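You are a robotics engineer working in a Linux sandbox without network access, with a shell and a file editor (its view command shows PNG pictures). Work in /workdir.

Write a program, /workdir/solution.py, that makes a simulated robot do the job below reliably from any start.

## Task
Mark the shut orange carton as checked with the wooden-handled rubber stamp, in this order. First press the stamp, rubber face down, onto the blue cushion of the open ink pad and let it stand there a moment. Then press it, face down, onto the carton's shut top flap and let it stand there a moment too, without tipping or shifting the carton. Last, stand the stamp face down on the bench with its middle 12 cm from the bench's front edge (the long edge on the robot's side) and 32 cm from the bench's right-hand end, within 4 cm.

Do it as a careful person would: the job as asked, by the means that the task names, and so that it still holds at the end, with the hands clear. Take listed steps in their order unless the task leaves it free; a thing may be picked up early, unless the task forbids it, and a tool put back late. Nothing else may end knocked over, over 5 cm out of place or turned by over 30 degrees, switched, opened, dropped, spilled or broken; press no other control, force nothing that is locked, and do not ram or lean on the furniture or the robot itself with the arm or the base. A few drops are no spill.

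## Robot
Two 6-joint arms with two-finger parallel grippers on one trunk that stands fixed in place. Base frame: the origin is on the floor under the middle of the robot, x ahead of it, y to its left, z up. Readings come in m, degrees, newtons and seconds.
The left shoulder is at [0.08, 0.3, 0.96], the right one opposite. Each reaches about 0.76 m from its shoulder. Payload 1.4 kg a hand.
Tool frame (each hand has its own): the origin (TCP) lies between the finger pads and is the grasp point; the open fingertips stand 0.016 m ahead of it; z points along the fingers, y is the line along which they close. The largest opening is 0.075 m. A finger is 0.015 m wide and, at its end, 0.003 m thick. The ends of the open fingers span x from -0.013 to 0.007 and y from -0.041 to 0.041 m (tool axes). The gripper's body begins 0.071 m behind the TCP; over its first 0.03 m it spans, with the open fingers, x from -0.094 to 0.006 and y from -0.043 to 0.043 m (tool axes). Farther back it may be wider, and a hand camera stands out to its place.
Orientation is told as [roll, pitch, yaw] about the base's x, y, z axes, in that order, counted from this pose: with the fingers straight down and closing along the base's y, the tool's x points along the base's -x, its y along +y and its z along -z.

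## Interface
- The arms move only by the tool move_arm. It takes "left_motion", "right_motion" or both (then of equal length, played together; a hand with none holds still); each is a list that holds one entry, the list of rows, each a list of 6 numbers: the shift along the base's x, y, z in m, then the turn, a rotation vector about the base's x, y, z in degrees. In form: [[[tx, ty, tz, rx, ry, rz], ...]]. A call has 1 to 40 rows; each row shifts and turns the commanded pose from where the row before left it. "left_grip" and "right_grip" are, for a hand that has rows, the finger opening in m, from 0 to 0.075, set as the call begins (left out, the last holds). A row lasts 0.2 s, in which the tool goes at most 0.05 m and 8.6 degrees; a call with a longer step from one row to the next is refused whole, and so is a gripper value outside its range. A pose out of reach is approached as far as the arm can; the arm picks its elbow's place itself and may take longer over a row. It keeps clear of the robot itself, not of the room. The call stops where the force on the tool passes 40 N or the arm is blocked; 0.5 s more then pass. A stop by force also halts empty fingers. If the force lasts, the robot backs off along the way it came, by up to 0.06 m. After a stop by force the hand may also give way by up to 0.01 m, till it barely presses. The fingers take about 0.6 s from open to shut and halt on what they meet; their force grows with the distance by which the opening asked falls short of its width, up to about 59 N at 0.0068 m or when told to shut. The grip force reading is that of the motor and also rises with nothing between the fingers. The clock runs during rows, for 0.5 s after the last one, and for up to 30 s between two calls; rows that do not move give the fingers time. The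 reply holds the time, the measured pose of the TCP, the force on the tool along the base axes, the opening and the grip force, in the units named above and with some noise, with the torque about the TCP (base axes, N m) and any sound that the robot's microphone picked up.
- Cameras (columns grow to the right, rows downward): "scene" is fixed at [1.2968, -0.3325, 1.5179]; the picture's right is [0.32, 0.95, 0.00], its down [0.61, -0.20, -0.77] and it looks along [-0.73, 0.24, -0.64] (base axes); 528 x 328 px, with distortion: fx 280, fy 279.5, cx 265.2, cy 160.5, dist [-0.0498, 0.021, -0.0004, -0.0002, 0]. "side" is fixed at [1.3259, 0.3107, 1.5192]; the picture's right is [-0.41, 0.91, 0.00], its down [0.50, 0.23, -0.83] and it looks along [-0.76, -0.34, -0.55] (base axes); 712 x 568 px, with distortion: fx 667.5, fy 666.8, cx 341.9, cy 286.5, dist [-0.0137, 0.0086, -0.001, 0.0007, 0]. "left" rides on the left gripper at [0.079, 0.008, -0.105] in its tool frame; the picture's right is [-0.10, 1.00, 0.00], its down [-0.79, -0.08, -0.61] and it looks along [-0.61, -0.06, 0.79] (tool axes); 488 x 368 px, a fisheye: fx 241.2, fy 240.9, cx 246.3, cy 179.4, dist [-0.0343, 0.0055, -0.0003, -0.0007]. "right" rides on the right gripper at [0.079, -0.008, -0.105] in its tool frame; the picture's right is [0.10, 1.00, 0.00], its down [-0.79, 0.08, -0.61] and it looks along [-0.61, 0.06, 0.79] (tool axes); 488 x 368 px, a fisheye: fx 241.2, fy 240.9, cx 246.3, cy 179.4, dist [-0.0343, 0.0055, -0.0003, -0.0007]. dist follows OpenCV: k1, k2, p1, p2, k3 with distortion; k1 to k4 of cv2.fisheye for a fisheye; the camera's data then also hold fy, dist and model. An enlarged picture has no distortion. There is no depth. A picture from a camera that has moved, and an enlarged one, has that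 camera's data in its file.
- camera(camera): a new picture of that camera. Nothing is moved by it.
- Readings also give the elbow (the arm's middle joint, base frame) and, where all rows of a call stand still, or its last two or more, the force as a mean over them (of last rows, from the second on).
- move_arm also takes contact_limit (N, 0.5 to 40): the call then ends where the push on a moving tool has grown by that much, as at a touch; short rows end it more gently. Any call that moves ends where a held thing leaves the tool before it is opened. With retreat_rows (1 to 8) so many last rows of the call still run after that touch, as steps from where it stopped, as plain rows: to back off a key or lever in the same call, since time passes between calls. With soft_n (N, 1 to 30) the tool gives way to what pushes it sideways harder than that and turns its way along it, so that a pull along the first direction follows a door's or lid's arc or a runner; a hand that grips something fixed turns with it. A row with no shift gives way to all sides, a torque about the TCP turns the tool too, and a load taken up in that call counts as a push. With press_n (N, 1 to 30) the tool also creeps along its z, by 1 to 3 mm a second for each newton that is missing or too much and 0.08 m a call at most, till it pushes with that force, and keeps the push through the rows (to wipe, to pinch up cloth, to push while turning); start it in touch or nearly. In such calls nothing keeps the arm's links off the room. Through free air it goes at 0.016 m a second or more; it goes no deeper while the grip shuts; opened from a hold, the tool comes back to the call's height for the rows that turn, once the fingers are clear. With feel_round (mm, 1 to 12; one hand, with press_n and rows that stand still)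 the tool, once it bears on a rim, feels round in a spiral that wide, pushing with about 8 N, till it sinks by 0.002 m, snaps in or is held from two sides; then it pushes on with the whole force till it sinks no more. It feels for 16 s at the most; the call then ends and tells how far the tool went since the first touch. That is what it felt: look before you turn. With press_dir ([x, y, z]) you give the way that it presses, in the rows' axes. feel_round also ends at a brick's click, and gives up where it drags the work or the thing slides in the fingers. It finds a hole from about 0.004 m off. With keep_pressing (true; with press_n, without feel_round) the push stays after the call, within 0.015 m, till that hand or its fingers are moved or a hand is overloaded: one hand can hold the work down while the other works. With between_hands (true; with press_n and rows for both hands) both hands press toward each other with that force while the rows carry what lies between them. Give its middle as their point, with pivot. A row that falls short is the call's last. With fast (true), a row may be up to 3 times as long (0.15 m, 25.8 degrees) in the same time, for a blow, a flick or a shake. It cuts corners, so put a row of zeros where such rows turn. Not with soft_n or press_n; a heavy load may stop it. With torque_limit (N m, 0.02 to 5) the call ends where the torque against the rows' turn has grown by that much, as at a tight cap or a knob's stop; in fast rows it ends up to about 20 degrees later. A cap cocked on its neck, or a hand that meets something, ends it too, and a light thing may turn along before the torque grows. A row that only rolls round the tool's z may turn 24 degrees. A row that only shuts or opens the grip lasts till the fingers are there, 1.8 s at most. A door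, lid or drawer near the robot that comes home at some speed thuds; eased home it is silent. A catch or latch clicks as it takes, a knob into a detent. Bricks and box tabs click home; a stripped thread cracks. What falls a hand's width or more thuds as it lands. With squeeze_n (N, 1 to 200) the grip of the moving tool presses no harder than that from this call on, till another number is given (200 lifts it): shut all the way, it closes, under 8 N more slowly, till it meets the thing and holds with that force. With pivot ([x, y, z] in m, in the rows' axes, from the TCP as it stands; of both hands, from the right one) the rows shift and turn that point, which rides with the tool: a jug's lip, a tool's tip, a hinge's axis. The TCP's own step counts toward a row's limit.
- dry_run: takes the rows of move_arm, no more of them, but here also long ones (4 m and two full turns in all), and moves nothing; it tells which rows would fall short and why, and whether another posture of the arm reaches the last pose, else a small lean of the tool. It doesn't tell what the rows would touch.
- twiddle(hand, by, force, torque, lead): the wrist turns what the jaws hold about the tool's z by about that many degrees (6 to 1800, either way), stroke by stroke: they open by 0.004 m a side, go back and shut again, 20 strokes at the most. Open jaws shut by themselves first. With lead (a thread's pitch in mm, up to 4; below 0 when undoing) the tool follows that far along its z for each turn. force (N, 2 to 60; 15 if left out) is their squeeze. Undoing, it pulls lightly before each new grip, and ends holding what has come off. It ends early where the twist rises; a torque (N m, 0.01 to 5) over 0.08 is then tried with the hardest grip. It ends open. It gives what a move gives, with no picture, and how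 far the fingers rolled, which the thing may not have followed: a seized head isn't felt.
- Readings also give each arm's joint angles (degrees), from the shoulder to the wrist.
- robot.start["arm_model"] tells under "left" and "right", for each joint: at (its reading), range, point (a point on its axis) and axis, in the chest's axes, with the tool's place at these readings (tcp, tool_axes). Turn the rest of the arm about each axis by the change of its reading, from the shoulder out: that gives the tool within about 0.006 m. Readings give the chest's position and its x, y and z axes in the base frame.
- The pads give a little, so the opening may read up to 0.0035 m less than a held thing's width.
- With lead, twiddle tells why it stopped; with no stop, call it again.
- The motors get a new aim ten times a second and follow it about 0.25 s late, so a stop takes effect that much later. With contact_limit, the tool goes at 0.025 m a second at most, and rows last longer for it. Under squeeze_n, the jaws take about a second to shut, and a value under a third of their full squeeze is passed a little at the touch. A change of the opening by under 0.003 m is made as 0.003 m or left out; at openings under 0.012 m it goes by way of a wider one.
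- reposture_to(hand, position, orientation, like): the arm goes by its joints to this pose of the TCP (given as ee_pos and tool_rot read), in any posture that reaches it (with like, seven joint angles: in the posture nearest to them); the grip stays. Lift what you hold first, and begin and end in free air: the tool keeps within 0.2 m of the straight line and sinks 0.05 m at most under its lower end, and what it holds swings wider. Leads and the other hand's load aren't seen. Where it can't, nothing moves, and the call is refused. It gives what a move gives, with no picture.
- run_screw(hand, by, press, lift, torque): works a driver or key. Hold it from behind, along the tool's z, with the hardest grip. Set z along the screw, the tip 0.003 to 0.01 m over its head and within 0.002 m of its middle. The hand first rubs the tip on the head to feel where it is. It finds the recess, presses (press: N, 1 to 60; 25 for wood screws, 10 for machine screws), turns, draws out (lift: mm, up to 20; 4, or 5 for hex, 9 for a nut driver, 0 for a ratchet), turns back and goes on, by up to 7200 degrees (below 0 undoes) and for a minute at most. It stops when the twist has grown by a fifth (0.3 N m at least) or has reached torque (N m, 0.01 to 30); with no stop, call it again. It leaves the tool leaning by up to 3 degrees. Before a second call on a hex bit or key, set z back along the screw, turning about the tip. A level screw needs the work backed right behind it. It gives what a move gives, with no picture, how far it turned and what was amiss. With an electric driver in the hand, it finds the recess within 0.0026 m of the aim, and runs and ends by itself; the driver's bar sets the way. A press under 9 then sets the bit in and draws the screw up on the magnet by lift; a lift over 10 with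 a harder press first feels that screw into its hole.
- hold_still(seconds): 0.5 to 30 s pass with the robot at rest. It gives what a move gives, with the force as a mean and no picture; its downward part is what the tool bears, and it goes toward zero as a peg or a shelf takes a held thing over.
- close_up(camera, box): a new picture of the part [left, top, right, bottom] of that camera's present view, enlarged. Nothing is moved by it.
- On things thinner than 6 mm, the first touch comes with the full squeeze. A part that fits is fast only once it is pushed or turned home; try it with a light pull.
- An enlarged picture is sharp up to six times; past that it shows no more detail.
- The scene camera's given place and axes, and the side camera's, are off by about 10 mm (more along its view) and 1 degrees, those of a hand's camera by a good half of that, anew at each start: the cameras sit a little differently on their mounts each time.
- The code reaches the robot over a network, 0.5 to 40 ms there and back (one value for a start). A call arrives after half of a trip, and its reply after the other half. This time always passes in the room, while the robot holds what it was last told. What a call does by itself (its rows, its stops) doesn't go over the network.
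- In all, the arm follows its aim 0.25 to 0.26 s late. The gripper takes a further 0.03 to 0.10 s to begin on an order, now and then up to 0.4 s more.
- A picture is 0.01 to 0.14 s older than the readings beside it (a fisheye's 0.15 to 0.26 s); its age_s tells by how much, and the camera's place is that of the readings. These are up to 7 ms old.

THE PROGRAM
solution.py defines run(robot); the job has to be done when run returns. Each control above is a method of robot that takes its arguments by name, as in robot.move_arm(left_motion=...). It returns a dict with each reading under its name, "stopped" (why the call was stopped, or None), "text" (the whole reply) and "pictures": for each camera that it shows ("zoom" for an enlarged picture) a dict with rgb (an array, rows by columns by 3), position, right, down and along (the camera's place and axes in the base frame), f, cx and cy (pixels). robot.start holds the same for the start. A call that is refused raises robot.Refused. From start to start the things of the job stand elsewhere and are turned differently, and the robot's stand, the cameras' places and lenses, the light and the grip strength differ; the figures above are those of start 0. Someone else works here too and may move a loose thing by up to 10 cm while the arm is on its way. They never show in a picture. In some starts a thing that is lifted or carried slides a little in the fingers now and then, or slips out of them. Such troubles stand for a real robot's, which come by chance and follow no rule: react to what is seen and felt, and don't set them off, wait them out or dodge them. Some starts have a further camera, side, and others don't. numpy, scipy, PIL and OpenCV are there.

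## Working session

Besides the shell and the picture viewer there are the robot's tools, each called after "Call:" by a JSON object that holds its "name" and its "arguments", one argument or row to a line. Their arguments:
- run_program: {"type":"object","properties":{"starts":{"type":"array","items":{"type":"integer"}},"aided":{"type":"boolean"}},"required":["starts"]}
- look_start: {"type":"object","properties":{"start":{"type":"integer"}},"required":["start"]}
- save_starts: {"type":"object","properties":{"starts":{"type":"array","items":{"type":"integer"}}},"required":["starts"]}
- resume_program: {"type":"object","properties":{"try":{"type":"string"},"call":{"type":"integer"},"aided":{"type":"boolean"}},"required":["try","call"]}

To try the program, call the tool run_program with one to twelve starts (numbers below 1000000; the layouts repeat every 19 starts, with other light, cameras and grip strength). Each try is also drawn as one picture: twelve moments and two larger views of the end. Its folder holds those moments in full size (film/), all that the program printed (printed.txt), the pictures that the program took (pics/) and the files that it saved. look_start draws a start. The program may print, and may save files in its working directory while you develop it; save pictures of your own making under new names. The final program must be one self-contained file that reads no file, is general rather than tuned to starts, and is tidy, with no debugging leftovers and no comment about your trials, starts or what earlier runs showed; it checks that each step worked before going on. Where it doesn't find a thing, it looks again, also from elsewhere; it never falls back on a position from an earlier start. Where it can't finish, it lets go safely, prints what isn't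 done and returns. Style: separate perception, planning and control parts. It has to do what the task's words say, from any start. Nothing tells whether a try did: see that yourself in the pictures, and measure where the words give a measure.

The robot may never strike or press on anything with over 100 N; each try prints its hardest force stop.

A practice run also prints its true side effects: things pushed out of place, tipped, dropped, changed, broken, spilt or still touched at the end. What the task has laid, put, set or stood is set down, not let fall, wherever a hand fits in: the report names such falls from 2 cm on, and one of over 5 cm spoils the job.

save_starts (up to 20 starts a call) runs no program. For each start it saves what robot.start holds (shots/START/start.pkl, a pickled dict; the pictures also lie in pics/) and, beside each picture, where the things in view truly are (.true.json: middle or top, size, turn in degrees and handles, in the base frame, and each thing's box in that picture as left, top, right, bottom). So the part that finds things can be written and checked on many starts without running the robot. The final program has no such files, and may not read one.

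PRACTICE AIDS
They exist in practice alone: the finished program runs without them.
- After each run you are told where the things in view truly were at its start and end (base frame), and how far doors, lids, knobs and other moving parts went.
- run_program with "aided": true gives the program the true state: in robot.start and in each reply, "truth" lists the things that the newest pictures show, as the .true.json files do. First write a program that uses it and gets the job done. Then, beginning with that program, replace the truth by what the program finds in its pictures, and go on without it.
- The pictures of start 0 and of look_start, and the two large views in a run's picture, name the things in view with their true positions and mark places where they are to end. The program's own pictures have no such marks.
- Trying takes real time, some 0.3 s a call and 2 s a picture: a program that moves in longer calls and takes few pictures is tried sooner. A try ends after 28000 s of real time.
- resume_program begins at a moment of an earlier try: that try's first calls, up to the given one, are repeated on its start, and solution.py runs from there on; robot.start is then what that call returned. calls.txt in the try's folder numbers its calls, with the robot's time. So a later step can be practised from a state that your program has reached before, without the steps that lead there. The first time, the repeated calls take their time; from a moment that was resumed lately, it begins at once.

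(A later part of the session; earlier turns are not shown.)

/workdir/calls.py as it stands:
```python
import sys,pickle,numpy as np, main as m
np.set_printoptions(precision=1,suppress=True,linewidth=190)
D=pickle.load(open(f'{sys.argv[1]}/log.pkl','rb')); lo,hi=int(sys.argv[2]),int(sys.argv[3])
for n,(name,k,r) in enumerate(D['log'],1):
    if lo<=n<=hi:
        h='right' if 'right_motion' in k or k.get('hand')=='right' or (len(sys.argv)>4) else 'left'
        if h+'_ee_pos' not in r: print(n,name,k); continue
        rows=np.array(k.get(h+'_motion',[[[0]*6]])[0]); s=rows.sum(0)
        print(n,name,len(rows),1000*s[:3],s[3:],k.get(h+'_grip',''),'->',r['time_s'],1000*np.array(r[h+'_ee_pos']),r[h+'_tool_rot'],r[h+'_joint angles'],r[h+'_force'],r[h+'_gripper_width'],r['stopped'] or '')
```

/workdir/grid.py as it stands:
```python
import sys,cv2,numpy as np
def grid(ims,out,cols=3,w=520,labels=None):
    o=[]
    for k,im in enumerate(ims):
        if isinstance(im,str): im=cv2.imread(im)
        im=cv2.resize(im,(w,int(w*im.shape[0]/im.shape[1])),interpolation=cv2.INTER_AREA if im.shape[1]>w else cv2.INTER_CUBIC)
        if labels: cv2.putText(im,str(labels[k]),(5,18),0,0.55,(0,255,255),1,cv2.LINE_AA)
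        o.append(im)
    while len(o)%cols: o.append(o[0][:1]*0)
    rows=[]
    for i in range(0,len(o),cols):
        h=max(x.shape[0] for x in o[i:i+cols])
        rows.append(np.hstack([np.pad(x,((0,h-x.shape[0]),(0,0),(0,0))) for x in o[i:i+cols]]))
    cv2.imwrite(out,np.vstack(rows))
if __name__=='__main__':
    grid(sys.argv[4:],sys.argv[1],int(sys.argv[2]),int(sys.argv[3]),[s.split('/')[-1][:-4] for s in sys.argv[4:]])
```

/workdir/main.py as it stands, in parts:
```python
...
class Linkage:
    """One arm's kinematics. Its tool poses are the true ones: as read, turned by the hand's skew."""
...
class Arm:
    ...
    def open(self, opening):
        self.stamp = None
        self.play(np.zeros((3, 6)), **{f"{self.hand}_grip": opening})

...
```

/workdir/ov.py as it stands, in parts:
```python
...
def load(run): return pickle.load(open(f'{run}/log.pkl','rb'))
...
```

Call:
{"name": "run_program", "arguments": {
  "starts": [4,6,11],
  "aided": true
}}

```text
start 4: the program ran to its end; ended at 320 s after 161 calls; force stops 0; side effects: none; picture: runs/012_start4/film.png
truly, at the start (base frame, m): rubber stamp middle [0.329, 0.178, 0.799], turned -144.0 degrees; ink pad top [0.7, -0.049, 0.774], turned 15.0 degrees; carton flap middle [0.447, -0.16, 0.95], turned to -0.0 degrees (shut 0.0, open 150.0); packing bench top [0.61, 0.0, 0.76], turned -90.0 degrees; fan carton middle [0.45, -0.16, 0.855], turned -90.0 degrees; trim strip middle [0.615, 0.24, 0.801], turned 0.0 degrees; trim strip middle [0.615, 0.415, 0.801], turned 0.0 degrees; finished hand fan middle [0.626, 0.24, 0.783], turned 0.0 degrees; finished hand fan middle [0.626, 0.415, 0.783], turned 0.0 degrees; batch card middle [0.62, -0.17, 0.76], turned -90.0 degrees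; fan head middle [0.714, 0.24, 0.788], turned to 0.0 degrees (shut 0.0, open 80.0); fan impeller middle [0.715, 0.408, 0.788], turned to 0.0 degrees (shut 0.0, open 360.0); fan head middle [0.714, 0.415, 0.788], turned to 0.0 degrees (shut 0.0, open 80.0); battery cell middle [0.755, 0.345, 0.792], turned -90.0 degrees; battery cell middle [0.782, 0.338, 0.792], turned -90.0 degrees; handle shell middle [0.765, 0.425, 0.766], turned -86.0 degrees
truly, at the end (base frame, m): rubber stamp middle [0.382, 0.001, 0.799], turned 156.0 degrees; ink pad top [0.7, -0.049, 0.774], turned 15.0 degrees; carton flap middle [0.447, -0.16, 0.95], turned to -0.0 degrees (shut 0.0, open 150.0); packing bench top [0.61, 0.0, 0.76], turned -90.0 degrees; fan carton middle [0.45, -0.16, 0.855], turned -90.0 degrees; trim strip middle [0.615, 0.415, 0.801], turned 0.0 degrees
truly, parts that move: carton flap turns from 0 (shut) to 150 (open) degrees: -0 at the start, -0 to -0 on the way, -0 at the end; fan head turns from 0 (shut) to 80 (open) degrees: 0 at the start, 0 to 0 on the way, 0 at the end; fan impeller turns from 0 (shut) to 360 (open) degrees: 0 at the start, 0 to 0 on the way, 0 at the end; fan head turns from 0 (shut) to 80 (open) degrees: 0 at the start, 0 to 0 on the way, 0 at the end; fan head turns from 0 (shut) to 80 (open) degrees: 0 at the start, 0 to 0 on the way, 0 at the end
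[45] STOPPED stopped in row 9 (right hand): the arm was blocked; the commanded pose is now the measured one
[45] Setback: the right arm was stopped: stopped in row 9 (right hand): the arm was blocked; the commanded pose is now the measured one.
[73] STOPPED stopped in row 9 (right hand): the arm was blocked; the commanded pose is now the measured one
[73] Setback: the right arm was stopped: stopped in row 9 (right hand): the arm was blocked; the commanded pose is now the measured one.
[161] The carton is stamped, and the stamp stands at its place.
[161] END t 320.0 cpu 42.7

start 6: the program ran to its end; ended at 675 s after 336 calls; force stops 0; side effects: none; picture: runs/012_start6/film.png
truly, at the start (base frame, m): rubber stamp middle [0.555, 0.186, 0.799], turned 39.0 degrees; ink pad top [0.76, 0.111, 0.774], turned 46.0 degrees; carton flap middle [0.547, -0.11, 0.95], turned to -0.0 degrees (shut 0.0, open 150.0); packing bench top [0.71, 0.05, 0.76], turned -90.0 degrees; fan carton middle [0.55, -0.11, 0.855], turned -90.0 degrees; trim strip middle [0.715, 0.29, 0.801], turned 0.0 degrees; finished hand fan middle [0.726, 0.29, 0.783], turned 0.0 degrees; trim strip middle [0.715, 0.465, 0.801], turned 0.0 degrees; finished hand fan middle [0.726, 0.465, 0.783], turned 0.0 degrees; batch card middle [0.72, -0.12, 0.76], turned -90.0 degrees; ink pad middle [0.734, 0.136, 0.768], turned 46.0 degrees; fan head middle [0.814, 0.29, 0.788], turned to 0.0 degrees (shut 0.0, open 80.0); fan impeller middle [0.815, 0.283, 0.788], turned to 0.0 degrees (shut 0.0, open 360.0)
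truly, at the end (base frame, m): rubber stamp middle [0.488, 0.059, 0.799], turned 9.0 degrees; ink pad top [0.76, 0.111, 0.774], turned 46.0 degrees; carton flap middle [0.547, -0.11, 0.95], turned to -0.0 degrees (shut 0.0, open 150.0); packing bench top [0.71, 0.05, 0.76], turned -90.0 degrees
truly, parts that move: carton flap turns from 0 (shut) to 150 (open) degrees: -0 at the start, -0 to -0 on the way, -0 at the end; fan head turns from 0 (shut) to 80 (open) degrees: 0 at the start, 0 to 0 on the way, 0 at the end; fan impeller turns from 0 (shut) to 360 (open) degrees: 0 at the start, 0 to 0 on the way, 0 at the end; fan impeller turns from 0 (shut) to 360 (open) degrees: 0 at the start, 0 to 0 on the way, 0 at the end; fan head turns from 0 (shut) to 80 (open) degrees: 0 at the start, 0 to 0 on the way, 0 at the end; fan impeller turns from 0 (shut) to 360 (open) degrees: 0 at the start, 0 to 0 on the way, 0 at the end; fan head turns from 0 (shut) to 80 (open) degrees: 0 at the start, 0 to 0 on the way, 0 at the end; top pedestal drawer slides from 0 (shut) to 455 (open) mm: 0 at the start, 0 to 0 on the way, 0 at the end
e commanded pose is now the measured one
[48] Setback: the left arm was stopped: stopped in row 9 (left hand): the arm was blocked; the commanded pose is now the measured one.
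[77] STOPPED stopped in row 9 (left hand): the arm was blocked; the commanded pose is now the measured one
[77] Setback: the left arm was stopped: stopped in row 9 (left hand): the arm was blocked; the commanded pose is now the measured one.
[109] STOPPED stopped in row 9 (left hand): the arm was blocked; the commanded pose is now the measured one
[109] Setback: the left arm was stopped: stopped in row 9 (left hand): the arm was blocked; the commanded pose is now the measured one.
[138] STOPPED stopped in row 9 (left hand): the arm was blocked; the commanded pose is now the measured one
[138] Setback: the left arm was stopped: stopped in row 9 (left hand): the arm was blocked; the commanded pose is now the measured one.
[167] STOPPED stopped in row 9 (left hand): the arm was blocked; the commanded pose is now the measured one
[167] Setback: the left arm was stopped: stopped in row 9 (left hand): the arm was blocked; the commanded pose is now the measured one.
[197] STOPPED stopped in row 9 (left hand): the arm was blocked; the commanded pose is now the measured one
[197] Setback: the left arm was stopped: stopped in row 9 (left hand): the arm was blocked; the commanded pose is now the measured one.
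[227] STOPPED stopped in row 9 (left hand): the arm was blocked; the commanded pose is now the measured one
[227] Setback: the left arm was stopped: stopped in row 9 (left hand): the arm was blocked; the commanded pose is now the measured one.
[256] STOPPED stopped in row 9 (left hand): the arm was blocked; the commanded pose is now the measured one
[256] Setback: the left arm was stopped: stopped in row 9 (left hand): the arm was blocked; the commanded pose is now the measured one.
[286] STOPPED stopped in row 9 (left hand): the arm was blocked; the commanded pose is now the measured one
[286] Setback: the left arm was stopped: stopped in row 9 (left hand): the arm was blocked; the commanded pose is now the measured one.
[316] STOPPED stopped in row 9 (left hand): the arm was blocked; the commanded pose is now the measured one
[316] Setback: the left arm was stopped: stopped in row 9 (left hand): the arm was blocked; the commanded pose is now the measured one.
[336] Not done: ink the stamp on the pad; stamp the carton; stand the stamp at its place on the bench.
[336] END t 674.9 cpu 59.3

start 11: the program ran to its end; ended at 651 s after 300 calls; force stops 0; side effects: none; picture: runs/012_start11/film.png
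truly, at the start (base frame, m): rubber stamp middle [0.523, -0.013, 0.799], turned -71.0 degrees; ink pad top [0.71, -0.063, 0.774], turned -26.0 degrees; carton flap middle [0.547, -0.21, 0.95], turned to -0.0 degrees (shut 0.0, open 150.0); packing bench top [0.71, -0.05, 0.76], turned -90.0 degrees; fan carton middle [0.55, -0.21, 0.855], turned -90.0 degrees; trim strip middle [0.715, 0.365, 0.801], turned 0.0 degrees; trim strip middle [0.715, 0.19, 0.801], turned 0.0 degrees; finished hand fan middle [0.726, 0.365, 0.783], turned 0.0 degrees; batch card middle [0.72, -0.22, 0.76], turned -90.0 degrees; finished hand fan middle [0.726, 0.19, 0.783], turned 0.0 degrees; ink pad middle [0.726, -0.03, 0.768], turned -26.0 degrees; fan impeller middle [0.815, 0.358, 0.788], turned to 0.0 degrees (shut 0.0, open 360.0); fan head middle [0.814, 0.365, 0.788], turned to 0.0 degrees (shut 0.0, open 80.0); fan head middle [0.814, 0.19, 0.788], turned to 0.0 degrees (shut 0.0, open 80.0)
truly, at the end (base frame, m): rubber stamp middle [0.48, -0.048, 0.799], turned -29.0 degrees; ink pad top [0.71, -0.063, 0.774], turned -26.0 degrees; carton flap middle [0.547, -0.21, 0.95], turned to -0.0 degrees (shut 0.0, open 150.0); packing bench top [0.71, -0.05, 0.76], turned -90.0 degrees; fan carton middle [0.55, -0.21, 0.855], turned -90.0 degrees
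truly, parts that move: carton flap turns from 0 (shut) to 150 (open) degrees: -0 at the start, -0 to -0 on the way, -0 at the end; fan impeller turns from 0 (shut) to 360 (open) degrees: 0 at the start, 0 to 0 on the way, 0 at the end; fan head turns from 0 (shut) to 80 (open) degrees: 0 at the start, 0 to 0 on the way, 0 at the end; fan head turns from 0 (shut) to 80 (open) degrees: 0 at the start, 0 to 0 on the way, 0 at the end; fan head turns from 0 (shut) to 80 (open) degrees: 0 at the start, 0 to 0 on the way, 0 at the end; top pedestal drawer slides from 0 (shut) to 455 (open) mm: 0 at the start, 0 to 0 on the way, 0 at the end
[47] STOPPED stopped in row 9 (right hand): the arm was blocked; the commanded pose is now the measured one
[47] Setback: the right arm was stopped: stopped in row 9 (right hand): the arm was blocked; the commanded pose is now the measured one.
[73] STOPPED stopped in row 9 (right hand): the arm was blocked; the commanded pose is now the measured one
[73] Setback: the right arm was stopped: stopped in row 9 (right hand): the arm was blocked; the commanded pose is now the measured one.
[91] Setback: the right arm can't reach far enough.
[107] Setback: the right arm can't reach far enough.
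[123] Setback: the right arm can't reach far enough.
[180] STOPPED stopped in row 9 (right hand): the arm was blocked; the commanded pose is now the measured one
[180] Setback: the right arm was stopped: stopped in row 9 (right hand): the arm was blocked; the commanded pose is now the measured one.
[206] STOPPED stopped in row 9 (right hand): the arm was blocked; the commanded pose is now the measured one
[206] Setback: the right arm was stopped: stopped in row 9 (right hand): the arm was blocked; the commanded pose is now the measured one.
[232] STOPPED stopped in row 9 (right hand): the arm was blocked; the commanded pose is now the measured one
[232] Setback: the right arm was stopped: stopped in row 9 (right hand): the arm was blocked; the commanded pose is now the measured one.
[261] STOPPED stopped in row 9 (right hand): the arm was blocked; the commanded pose is now the measured one
[261] Setback: the right arm was stopped: stopped in row 9 (right hand): the arm was blocked; the commanded pose is now the measured one.
[278] Setback: the right arm can't reach far enough.
[300] Not done: ink the stamp on the pad; stamp the carton; stand the stamp at its place on the bench.
[300] END t 650.8 cpu 74.0
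```

```bash
cd /workdir; python calls.py runs/012_start6 36 49; python calls.py runs/012_start4 36 46 r; cut -c1-220 runs/012_start11/trace.txt | sed -n 3,50p
```

```text
36 move_arm 10 [178.8 -42.    6.6] [-3.6 -1.   2.5]  -> 70.9 [725.8 140.7 885.2] [50.5, -56.9, -73.9] [14.2, 56.5, 0.0, 70.6, -16.8, 85.9, -28.2] [-7.9, 2.0, 1.3] 0.0297 
37 camera {'camera': 'left'}
38 move_arm 6 [ 30.5 -35.9 -15. ] [-0.6 -0.7  3.1]  -> 73.0 [758.5 105.7 872.5] [51.4, -57.9, -71.4] [17.5, 69.5, 0.0, 48.6, -8.7, 91.8, -25.4] [3.1, 0.1, -1.4] 0.0297 
39 camera {'camera': 'left'}
40 move_arm 7 [ -6.4  -3.1 -29. ] [ 0.4  0.7 -0.1]  -> 75.4 [754.7 102.1 848.3] [51.1, -57.7, -71.4] [17.9, 71.3, 0.0, 50.6, -12.3, 92.1, -25.4] [-5.2, 1.5, 0.9] 0.0297 
41 move_arm 5 [ 3.  -1.4 18.3] [-0.3 -1.2  0.1]  -> 77.0 [754.9 102.  849.7] [51.2, -57.7, -71.3] [17.9, 71.2, 0.0, 50.4, -12.1, 92.2, -25.4] [6.3, -1.3, -2.0] 0.0297 
42 move_arm 6 [ -5.6   1.9 -21.8] [0.7 2.3 0. ]  -> 78.7 [754.7 101.6 848.4] [51.2, -57.6, -71.0] [18.1, 71.3, 0.0, 50.5, -12.2, 92.8, -25.3] [2.8, -0.7, 0.7] 0.0297 
43 move_arm 3 [-2.   0.6 -5.4] [ 0.2  0.8 -0. ]  -> 79.9 [755.  101.3 848.3] [51.7, -57.9, -71.4] [18.1, 71.4, 0.0, 50.8, -12.9, 92.7, -25.2] [5.6, -2.2, 1.4] 0.0297 
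44 move_arm 3 [-2.9  0.8 -7.5] [ 0.3  1.1 -0. ]  -> 81.0 [754.7 101.4 848. ] [51.5, -57.9, -71.2] [18.1, 71.3, 0.0, 50.8, -12.8, 92.7, -25.2] [-3.8, 2.0, 2.2] 0.0297 
45 move_arm 4 [ -4.2   1.2 -10.4] [ 0.4  1.6 -0. ]  -> 82.4 [754.3 101.4 847.3] [51.1, -57.7, -70.9] [18.1, 71.4, 0.0, 50.7, -12.4, 92.7, -25.2] [-0.3, 1.4, 2.0] 0.0297 
46 move_arm 5 [ -6.2   1.8 -14.4] [ 0.6  2.2 -0. ]  -> 83.9 [754.2 101.  846.5] [50.9, -57.9, -70.6] [18.1, 71.4, 0.0, 50.8, -12.6, 92.7, -25.0] [5.9, -1.7, 4.2] 0.0297 
47 move_arm 2 [-1.9  0.5 -4.1] [0.2 0.6 0. ]  -> 84.9 [753.8 101.3 846.3] [50.8, -57.9, -70.5] [18.1, 71.3, 0.0, 51.1, -12.7, 92.7, -24.9] [-0.8, 0.8, 2.9] 0.0297 
48 move_arm 9 [-24.2   7.2 -46.5] [2.1 7.6 0. ]  -> 87.7 [755.3 102.  851.8] [52.0, -58.5, -71.4] [18.0, 71.0, 0.0, 51.2, -13.4, 92.8, -24.8] [-2.0, -1.0, 0.7] 0.0297 stopped in row 9 (left hand): the arm was blocked; the commanded pose is now the measured one
49 move_arm 6 [ 0.  0. 50.] [-0.  0.  0.]  -> 89.5 [749.2 104.5 870. ] [46.6, -56.2, -66.8] [17.9, 68.2, 0.0, 49.3, -5.0, 92.7, -24.8] [0.0, 0.8, -2.4] 0.0297 
36 camera {'camera': 'right'}
37 move_arm 10 [ 73.9 -37.9 -23.3] [ 5.  -9.2 -0.1]  -> 77.5 [704.2 -56.2 859.7] [0.6, -54.2, 31.3] [18.6, 71.6, 0.0, 33.7, 21.3, 79.2, -7.5] [-6.8, -1.6, -0.8] 0.03 
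38 camera {'camera': 'right'}
39 move_arm 4 [ -6.5   1.3 -14.7] [-0.4 -0.2 -0.1]  -> 79.2 [700.1 -56.3 838.6] [0.0, -54.3, 31.7] [18.8, 70.3, 0.0, 41.2, 14.9, 79.5, -7.6] [0.2, 1.1, 0.5] 0.0297 
40 move_arm 5 [ -6.2  -2.1 -18.8] [-0.7  2.1 -0. ]  -> 80.8 [700.2 -55.9 837.8] [-0.1, -54.4, 31.8] [18.8, 70.1, 0.0, 41.7, 14.5, 79.6, -7.6] [3.7, 0.9, 0.5] 0.0297 
41 move_arm 3 [-2.6 -1.  -5.4] [-0.3  0.9 -0. ]  -> 81.9 [699.  -55.9 837.4] [0.1, -54.1, 31.7] [18.9, 70.2, 0.0, 41.5, 15.0, 79.5, -7.6] [-5.5, -1.6, 0.8] 0.0297 
42 move_arm 3 [-3.8 -1.5 -7.5] [-0.5  1.2 -0. ]  -> 83.0 [698.4 -55.9 836.8] [0.1, -53.8, 31.7] [18.9, 70.2, 0.0, 41.5, 15.3, 79.6, -7.6] [-6.6, -2.8, 1.3] 0.0297 
43 move_arm 4 [ -5.4  -2.1 -10.3] [-0.6  1.7 -0.1]  -> 84.3 [698.8 -56.1 836.4] [0.1, -54.0, 31.7] [18.9, 70.1, 0.0, 41.9, 14.7, 79.6, -7.6] [2.9, 0.7, 4.1] 0.0297 
44 move_arm 4 [-4.9 -1.9 -8.7] [-0.6  1.4 -0.1]  -> 85.6 [698.8 -56.2 835.9] [0.0, -54.0, 31.8] [18.9, 70.2, 0.0, 41.8, 14.7, 79.6, -7.7] [1.9, -0.2, 4.6] 0.0297 
45 move_arm 9 [-27.  -10.4 -42.4] [-2.8  7.4 -0.3]  -> 88.4 [701.5 -55.  840.4] [-0.4, -55.2, 32.0] [18.9, 69.8, 0.0, 42.4, 13.3, 79.6, -7.6] [0.4, 0.4, -0.2] 0.0297 stopped in row 9 (right hand): the arm was blocked; the commanded pose is now the measured one
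46 move_arm 6 [ 0.  0. 50.] [0. 0. 0.]  -> 90.1 [693.9 -57.4 865.9] [0.8, -52.0, 31.1] [18.9, 69.5, 0.0, 35.0, 24.2, 79.6, -7.6] [1.2, 1.0, -2.7] 0.0297 
[ 22  37.1] survey h 0.7612 corner [ 369.6 -368.7] 0.5 {'stamp': (array([527.7, -11. ]), 110, 0), 'ink pad': (array([714.6, -60. ]), -26, 0), 'carton': (array([ 554.2, -208.1]), 90, 0)} [array([ 0.7,  2.1, -0.4]), array(
[ 22  37.1] grasp ('right tilt 60 q [-44.  59.  64.  39.  33. -71.]', 4.9)
[ 24  51.8]   track stamp d [-1.9 -6.8 -1.6] rot [-1.3 -0.4 -1.5] lean 1.3 sc 0.8 | vs truth [ 2.6 -3.9 -0.4] yaw -1 truetilt 0 knob [28.  -4.5 47.8]
[ 26  54.7]   track stamp d [0.3 1.  0.5] rot [-0.6  0.1  1.6] lean 0.6 sc 0.64 | vs truth [ 2.9 -2.   0. ] yaw 1 truetilt 0 knob [12.   2.7 58.8]
[ 30  59.5]   track stamp d [ 3.9 -3.  -0.8] rot [-0.1  0.4 -0.9] lean 0.4 sc 0.65 | vs truth [ 7.1 -4.7 -0.8] yaw -0 truetilt 0 knob [-3.5 -0.4  9.9]
[ 33  65.4]   shut 0.03 38.1 knob in tool [-3.6 -0.6  3.3]
[ 35  66.9]   track stamp d [-1.1 -0.5  0. ] rot [-1.   0.2 -0.4] lean 2.1 sc 0.62 | vs truth [ 7.3 -3.8 -0.6] yaw 1 truetilt 3 knob [-3.3  0.   2.4]
[ 35  66.9] placing ('ink the s', array([71.5, -6. , 77.5]), 'right tilt 60 q [-22.  70.  46.   7.  78. -12.]', 4.1)
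[ 37  72.0]   track stamp d [-1.5 -1.2  0.2] rot [-1.1  0.9 -1.9] lean 3.0 sc 0.7 | vs truth [ 7.1 -1.7  1.5] yaw -1 truetilt 3 knob [-3.2  0.1  1.9]
[ 37  72.0]   track ink pad d [ 3.4 -6.6  1.5] rot [-0.4 -0.7 -0.7] lean 0.8 sc 1.0 | vs truth [ 8.  -3.6  2.7] yaw -1 truetilt None
[ 39  75.2]   track stamp d [ 1.5  0.9 -0.1] rot [ 1.  -1.2  2.4] lean 1.1 sc 0.68 | vs truth [ 7.7 -2.5  0.5] yaw 2 truetilt 1 knob [-3.3 -0.1  2.1]
[ 39  75.2]   track ink pad d [-1.2  2.  -2.3] rot [-0.3 -1.   0. ] lean 1.0 sc 1.0 | vs truth [ 6.8 -1.6  0.4] yaw -1 truetilt None
[ 46  85.3]   bears True from [717.3 -65.  775.9] lean 0.3 moved [-2.8 -0.2 -3.1] [-6.3, -2.9, 4.8]
[ 47  88.1] STOPPED stopped in row 9 (right hand): the arm was blocked; the commanded pose is now the measured one
[ 47  88.1] Setback: the right arm was stopped: stopped in row 9 (right hand): the arm was blocked; the commanded pose is now the measured one.
[ 62 118.9] survey h 0.7608 corner [ 369.6 -368.7] 0.5 {'ink pad': (array([710.3, -60.9]), 154, 0), 'carton': (array([ 551.5, -209.9]), 91, 0)} [array([ 1. ,  2.5, -0.5]), array([ 1.1, -1. , -2.6])]
[ 62 118.9] placing ('ink the s', array([71. , -6.1, 77.5]), 'right tilt 59 q [-22.  68.  49.   5.  78. -12.]', 4.0)
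[ 64 131.1]   track stamp d [  6.3 -13.7   3. ] rot [-12.3  -6.8  -4.3] lean 14.0 sc 0.62 | vs truth [ 7.9 -1.9 -0.4] yaw 4 truetilt 16 knob [-4.  -0.3  1.1]
[ 64 131.1]   track ink pad d [ 8.1 -5.5 -0.5] rot [-0.4 -0.5 -1.1] lean 0.6 sc 1.0 | vs truth [ 8.3 -3.5  0.3] yaw -1 truetilt None
[ 66 136.5]   track stamp d [ 1.  -0.1  0.2] rot [-0.2 -2.2 -2.8] lean 1.8 sc 0.66 | vs truth [ 6.3 -2.2  1.2] yaw 2 truetilt 2 knob [-3.2  0.1 -0.1]
[ 66 136.5]   track ink pad d [-3.1  1.7  0.8] rot [-0.4 -0.7 -0.1] lean 0.8 sc 1.0 | vs truth [ 5.2 -1.7  1.1] yaw -1 truetilt None
[ 72 145.3]   bears True from [712.5 -64.5 778.8] lean 0.5 moved [ 0.6 -0.6 -5.4] [-6.8, -0.8, 3.4]
[ 73 148.1] STOPPED stopped in row 9 (right hand): the arm was blocked; the commanded pose is now the measured one
[ 73 148.1] Setback: the right arm was stopped: stopped in row 9 (right hand): the arm was blocked; the commanded pose is now the measured one.
[ 89 185.3] survey h 0.7609 corner [ 369.6 -368.7] 0.5 {'ink pad': (array([708.8, -64.7]), 154, 0), 'carton': (array([ 549.7, -213.9]), 91, 0)} [array([ 1.3,  2.3, -0.2]), array([ 1.2, -0.4, -1.9])]
[ 89 185.3] placing ('ink the s', array([70.9, -6.5, 77.5]), 'right tilt 54 q [-17.  72.  38.  16.  96. -17.]', 6.6)
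[ 91 197.3]   track stamp d [0.9 0.2 0.1] rot [ 0.2 -1.3 -1.3] lean 0.6 sc 0.66 | vs truth [4.6 1.4 1.1] yaw 1 truetilt 2 knob [-2.9  0.2 -0.5]
[ 91 197.3]   track ink pad d [ 5.4  2.8 -2.1] rot [-0.   0.2 -1.3] lean 0.2 sc 1.0 | vs truth [ 4.2  1.1 -1.2] yaw -1 truetilt None
[ 91 197.3] Setback: the right arm can't reach far enough.
[105 227.3] survey h 0.7604 corner [ 369.6 -368.7] 0.5 {'ink pad': (array([708.3, -66.6]), 154, 0), 'carton': (array([ 548.7, -215.2]), 92, 0)} [array([1.4, 2.4, 0. ]), array([ 1.2, -0.3, -1.5])]
[105 227.3] placing ('ink the s', array([70.8, -6.7, 77.4]), 'right tilt 52 q [-18.  73.  37.  18.  93. -19.]', 6.6)
[107 239.9]   track stamp d [0.9 0.  0.1] rot [ 0.  -1.  -1.2] lean 0.4 sc 0.68 | vs truth [4.3 1.9 0.5] yaw -0 truetilt 2 knob [-2.9  0.3 -0.7]
[107 239.9]   track ink pad d [ 5.2  4.7 -1.2] rot [ 0.1  0.5 -1.5] lean 0.5 sc 1.0 | vs truth [ 3.5  1.1 -0.8] yaw -1 truetilt None
[107 239.9] Setback: the right arm can't reach far enough.
[121 270.0] survey h 0.7608 corner [ 369.6 -368.7] 0.5 {'ink pad': (array([708.2, -67.2]), 154, 0), 'carton': (array([ 548.9, -216.3]), 92, 0)} [array([1.5, 2.3, 0. ]), array([ 1.3, -0.3, -1.3])]
[121 270.0] placing ('ink the s', array([70.8, -6.7, 77.5]), 'right tilt 51 q [-18.  75.  32.  21.  94. -18.]', 7.0)
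[123 282.4]   track stamp d [6.9 0.1 1. ] rot [-0.2 -4.9 -1.7] lean 4.4 sc 0.67 | vs truth [4.8 1.9 1.1] yaw -1 truetilt 5 knob [-4.5  0.6 -0.1]
[123 282.4]   track ink pad d [ 4.7  5.6 -1.8] rot [ 0.3  0.5 -1.5] lean 0.6 sc 1.0 | vs truth [ 2.9  1.4 -1. ] yaw -1 truetilt None
[123 282.4] Setback: the right arm can't reach far enough.
[137 312.9] survey h 0.7607 corner [ 369.6 -368.7] 0.5 {'ink pad': (array([708.4, -66.4]), 154, 0), 'carton': (array([ 548.4, -214.3]), 91, 0)} [array([1.4, 2.3, 0.1]), array([ 1.1, -0.4, -1.7])]
[137 312.9] placing ('set the s', array([43.5, 19.2, 76.1]), 'right tilt 47 q [-46.  62.  57.  20. 115.   1.]', 12.2)
[141 328.6]   track stamp d [0.7 0.4 0.3] rot [ 0.8 -0.7  0.4] lean 1.0 sc 0.6 | vs truth [0.1 3.7 2.9] yaw -1 truetilt 1 knob [-4.4  0.5 -0.6]
[144 337.6]   bears False from [434.2 190.1 771.7] lean 0.5 moved [-3.5 -5.  -7.5] [4.4, 3.3, 1.8]
[150 345.3]   bears True from [434.6 193.2 764.5] lean 0.3 moved [-1.9 -2.2 -2.3] [1.0, 1.6, 4.4]
[153 350.9]   wait F [-0.23, -0.42, 0.17] tcp [430.6 187.6 821.7] w 0.0518
[154 350.9]   track stamp d [-1.3  1.4 -0.8] rot [ 0.9  0.4 -0. ] lean 1.0 sc 0.59 | vs truth [0.5 3.  3.3] yaw -1 truetilt 0 knob [-5.9 -0.1 -0.4]
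[154 350.9] grasp ('right tilt 60 q [-55.  50.  88. -18.  78. -10.]', 6.7)
[158 360.6]   track stamp d [-0.5 -0.2 -1.1] rot [ 0.8 -0.2  0.1] lean 0.9 sc 0.74 | vs truth [-0.1  1.8  2.2] yaw -0 truetilt 0 knob [37.4  0.2 47.7]
```

```bash
cd /workdir; cat > toff.py <<'E'
import sys,pickle,numpy as np,main as m
from scipy.spatial.transform import Rotation as R
def pose(r,h): return np.array(r[h+'_ee_pos']),R.from_euler('xyz',r[h+'_tool_rot'],degrees=True)
for run in sys.argv[1:]:
    D=pickle.load(open(f'{run}/log.pkl','rb')); cmd={}; prev=None
    L=m.Linkage(D['start'],'left')
    for n,(name,k,r) in enumerate(D['log'],1):
        if name=='reposture_to': cmd[k['hand']]=(np.array(k['position']),R.from_euler('xyz',k['orientation'],degrees=True))
        if name=='move_arm':
            h='left' if 'left_motion' in k else 'right'
            if h in cmd:
                p,q=cmd[h]
                for row in k[h+'_motion'][0]: p=p+row[:3]; q=R.from_rotvec(row[3:],degrees=True)*q
                cmd[h]=(p,q); a,b=pose(prev if r['stopped'] else r,h)
                d=np.linalg.norm(p-a); e=np.degrees((q*b.inv()).magnitude())
                if d>.06 or r['stopped']: print(run,n,'%.0f mm (z %.0f) %.1f deg'%(1000*d,1000*(p-a)[2],e),'STOP' if r['stopped'] else '')
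                if r['stopped']: cmd.pop(h)
        if 'left_ee_pos' in r: prev=r
print('straight',L.straight/m.DEG,L.upper,L.fore,L.low/m.DEG,L.high/m.DEG)
E
python toff.py runs/011_* runs/012_start4 runs/012_start11 runs/010_start15
```

```text
runs/011_start15 44 84 mm (z -67) 14.2 deg 
runs/011_start15 65 77 mm (z -71) 13.0 deg 
runs/011_start2 55 62 mm (z -56) 9.0 deg 
runs/011_start2 56 92 mm (z -80) 13.7 deg 
runs/011_start2 104 75 mm (z -71) 12.1 deg 
runs/012_start4 45 98 mm (z -84) 14.9 deg STOP
runs/012_start4 73 100 mm (z -85) 15.2 deg STOP
runs/012_start4 101 94 mm (z -80) 14.4 deg 
runs/012_start4 121 100 mm (z -77) 20.9 deg 
runs/012_start11 47 103 mm (z -89) 15.4 deg STOP
runs/012_start11 73 101 mm (z -87) 15.4 deg STOP
runs/012_start11 180 100 mm (z -87) 15.7 deg STOP
runs/012_start11 206 100 mm (z -87) 15.4 deg STOP
runs/012_start11 232 104 mm (z -90) 16.2 deg STOP
runs/012_start11 261 93 mm (z -81) 14.5 deg STOP
runs/010_start15 47 155 mm (z -114) 27.1 deg STOP
runs/010_start15 75 172 mm (z -123) 30.5 deg STOP
straight 13.758902703112991 0.26399100363459355 0.2521976605759855 [-148.         -88.          18.7589027  -88.           2.
 -118.       ] [173. 118. 175.  88. 178. 118.]
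```

```bash
cd /workdir; cut -c1-220 runs/012_start4/trace.txt | tail -32; grep -n -E "camera|close_up" runs/012_start4/calls.txt | tail -12
```

```text
[ 92 199.5]   track stamp d [ 0.6  0.5 -0.2] rot [ 0.4 -0.8 -0.2] lean 9.4 sc 0.74 | vs truth [4.6 1.2 0.3] yaw -1 truetilt 10 knob [-3.8  0.4  4.9]
[ 92 199.5]   track ink pad d [ 0.2  1.4 -2.7] rot [ 0.2 -0.3 -0. ] lean 0.3 sc 1.0 | vs truth [ 5.6  0.4 -4.6] yaw -1 truetilt None
[ 94 202.5]   track stamp d [-0.  -0.1  0.1] rot [-0.   0.2  0.3] lean 0.4 sc 0.72 | vs truth [ 6.1 -2.7  1. ] yaw -1 truetilt 1 knob [-3.9  0.3  5. ]
[ 94 202.5]   track ink pad d [-0.3 -2.9  5.3] rot [ 0.1 -0.3 -0.3] lean 0.3 sc 0.99 | vs truth [ 5.3 -2.6  0.7] yaw -1 truetilt None
[100 210.7]   bears True from [704.3 -51.8 776.3] lean 0.2 moved [-1.9 -0.  -2.8] [-5.9, -1.0, 3.0]
[102 215.5]   wait F [2.71, 1.15, 8.51] tcp [696.9 -55.4 834. ] w 0.0297
[105 222.4]   wait F [0.91, 0.4, 0.15] tcp [696.9 -54.6 838.1] w 0.0519
[106 222.4]   track stamp d [0.1 0.6 0.5] rot [ 1.   0.1 -0.2] lean 1.0 sc 0.77 | vs truth [ 4.8 -1.1  1.7] yaw -1 truetilt 0 knob [-3.7  0.2  4.5]
[106 222.4] grasp ('right tilt 52 q [-19.  72.  37.  19. 100.   8.]', 2.1)
[108 227.9]   shut 0.0297 34.6 knob in tool [-3.3  0.3  5.2]
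[110 229.4]   track stamp d [-0.2  1.1 -0.7] rot [ 0.8 -0.   0.6] lean 1.3 sc 0.73 | vs truth [ 4.6 -1.1  2.6] yaw -1 truetilt 1 knob [-3.1  0.3  4.9]
[110 229.4] placing ('stamp the', array([ 45.2, -15.9,  94.8]), 'right tilt 51 q [-19.  -5. 115.  17.  91.   2.]', 2.1)
[112 236.8]   track stamp d [-0.2  1.7 -2.9] rot [ 1.5 -0.6 -0.9] lean 9.6 sc 0.72 | vs truth [ 3.2  2.3 -2.7] yaw -1 truetilt 8 knob [-0.8  0.5  6.4]
[112 236.8]   track carton d [-4.4 -1.3  0.1] rot [ 0.6 -0.6 -3.6] lean 0.9 sc 0.74 | vs truth [-1.   0.5 -1.8] yaw 86 truetilt 0
[115 241.3]   track stamp d [ 0.5  0.4 -0.1] rot [ 0.6 -0.3  0.3] lean 0.5 sc 0.7 | vs truth [ 5.8  1.2 -1.1] yaw -1 truetilt 0 knob [-0.7  0.2  6.5]
[115 241.3]   track carton d [7.1 0.3 1.6] rot [ 1.9  1.6 -0.3] lean 2.4 sc 0.92 | vs truth [ 2.6  2.8 -0. ] yaw 86 truetilt 0
[120 248.2]   bears True from [ 455.6 -159.9  952.7] lean 0.2 moved [-1.9 -0.6 -3.7] [-0.6, -0.8, 3.2]
[122 254.1]   wait F [0.82, -0.66, 13.25] tcp [ 446.7 -162.9 1011.3] w 0.0297
[125 261.2]   wait F [0.62, 0.27, 0.79] tcp [ 449.4 -162.2 1015.6] w 0.0516
[126 261.2]   track stamp d [-0.2  0.4 -0. ] rot [ 0.5  0.3 -0.4] lean 0.6 sc 0.78 | vs truth [ 4.8  1.4 -2.1] yaw -1 truetilt 0 knob [-1.2 -0.4  6.4]
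[126 261.2] grasp ('right tilt 50 q [-20.  -3. 112.  20.  90.   3.]', 1.0)
[129 267.8]   shut 0.03 34.3 knob in tool [-5.9  0.1  4. ]
[131 269.3]   track stamp d [-0.3  0.9  0.4] rot [ 0.4  0.4 -0.4] lean 1.5 sc 0.75 | vs truth [ 5.1  0.8 -1.8] yaw -1 truetilt 1 knob [-6.3  0.3  3.9]
[131 269.3] placing ('stand the', array([38.6,  0.2, 75.8]), 'right tilt 50 q [-55.  31. 114.   4.  48. -44.]', 1.0)
[134 277.6]   track stamp d [-0.   0.1 -0. ] rot [ 0.1 -0.3 -0. ] lean 0.4 sc 0.71 | vs truth [ 4.4 -0.1 -4.5] yaw -2 truetilt 2 knob [-6.   0.2  3.7]
[137 281.5]   bears False from [385.    0.9 768.2] lean 0.2 moved [ -9.3  -8.9 -11. ] [-1.4, -0.5, 0.9]
[142 287.8]   bears True from [384.4   1.7 756.7] lean 0.1 moved [-1.4  0.8 -0.6] [1.5, 1.8, 4.1]
[145 292.9]   wait F [-0.11, -1.42, 0.21] tcp [376.1   1.1 816.2] w 0.0519
[146 292.9]   track stamp d [-0.5  0.4 -0.9] rot [0.9 1.8 0.4] lean 2.0 sc 0.69 | vs truth [ 2.9  0.9 -4.3] yaw -1 truetilt 0 knob [-7.8  1.   5.8]
[161 320.0] survey h 0.7568 corner [ 265.7 -317.6] 0.0 {'stamp': (array([386. ,   5.3]), 156, 0), 'ink pad': (array([704.7, -51.7]), 14, 0), 'carton': (array([ 452. , -162.2]), 180, 0)} [array([ 0.3, -2.2, -1.7]), array(
[161 320.0] The carton is stamped, and the stamp stands at its place.
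[161 320.0] END t 320.0 cpu 42.7
112:112 236.8 s camera
115:115 241.3 s camera
126:126 261.2 s camera
131:131 269.3 s camera
134:134 277.6 s camera
146:146 292.9 s camera
151:151 306.0 s camera
153:153 307.6 s camera
156:156 314.2 s camera
158:158 316.2 s camera
160:160 320.1 s close_up
161:161 320.1 s close_up
```

```bash
cd /workdir; python ov.py 012_start4:112,131,156,161
```

```text
(no output)
```

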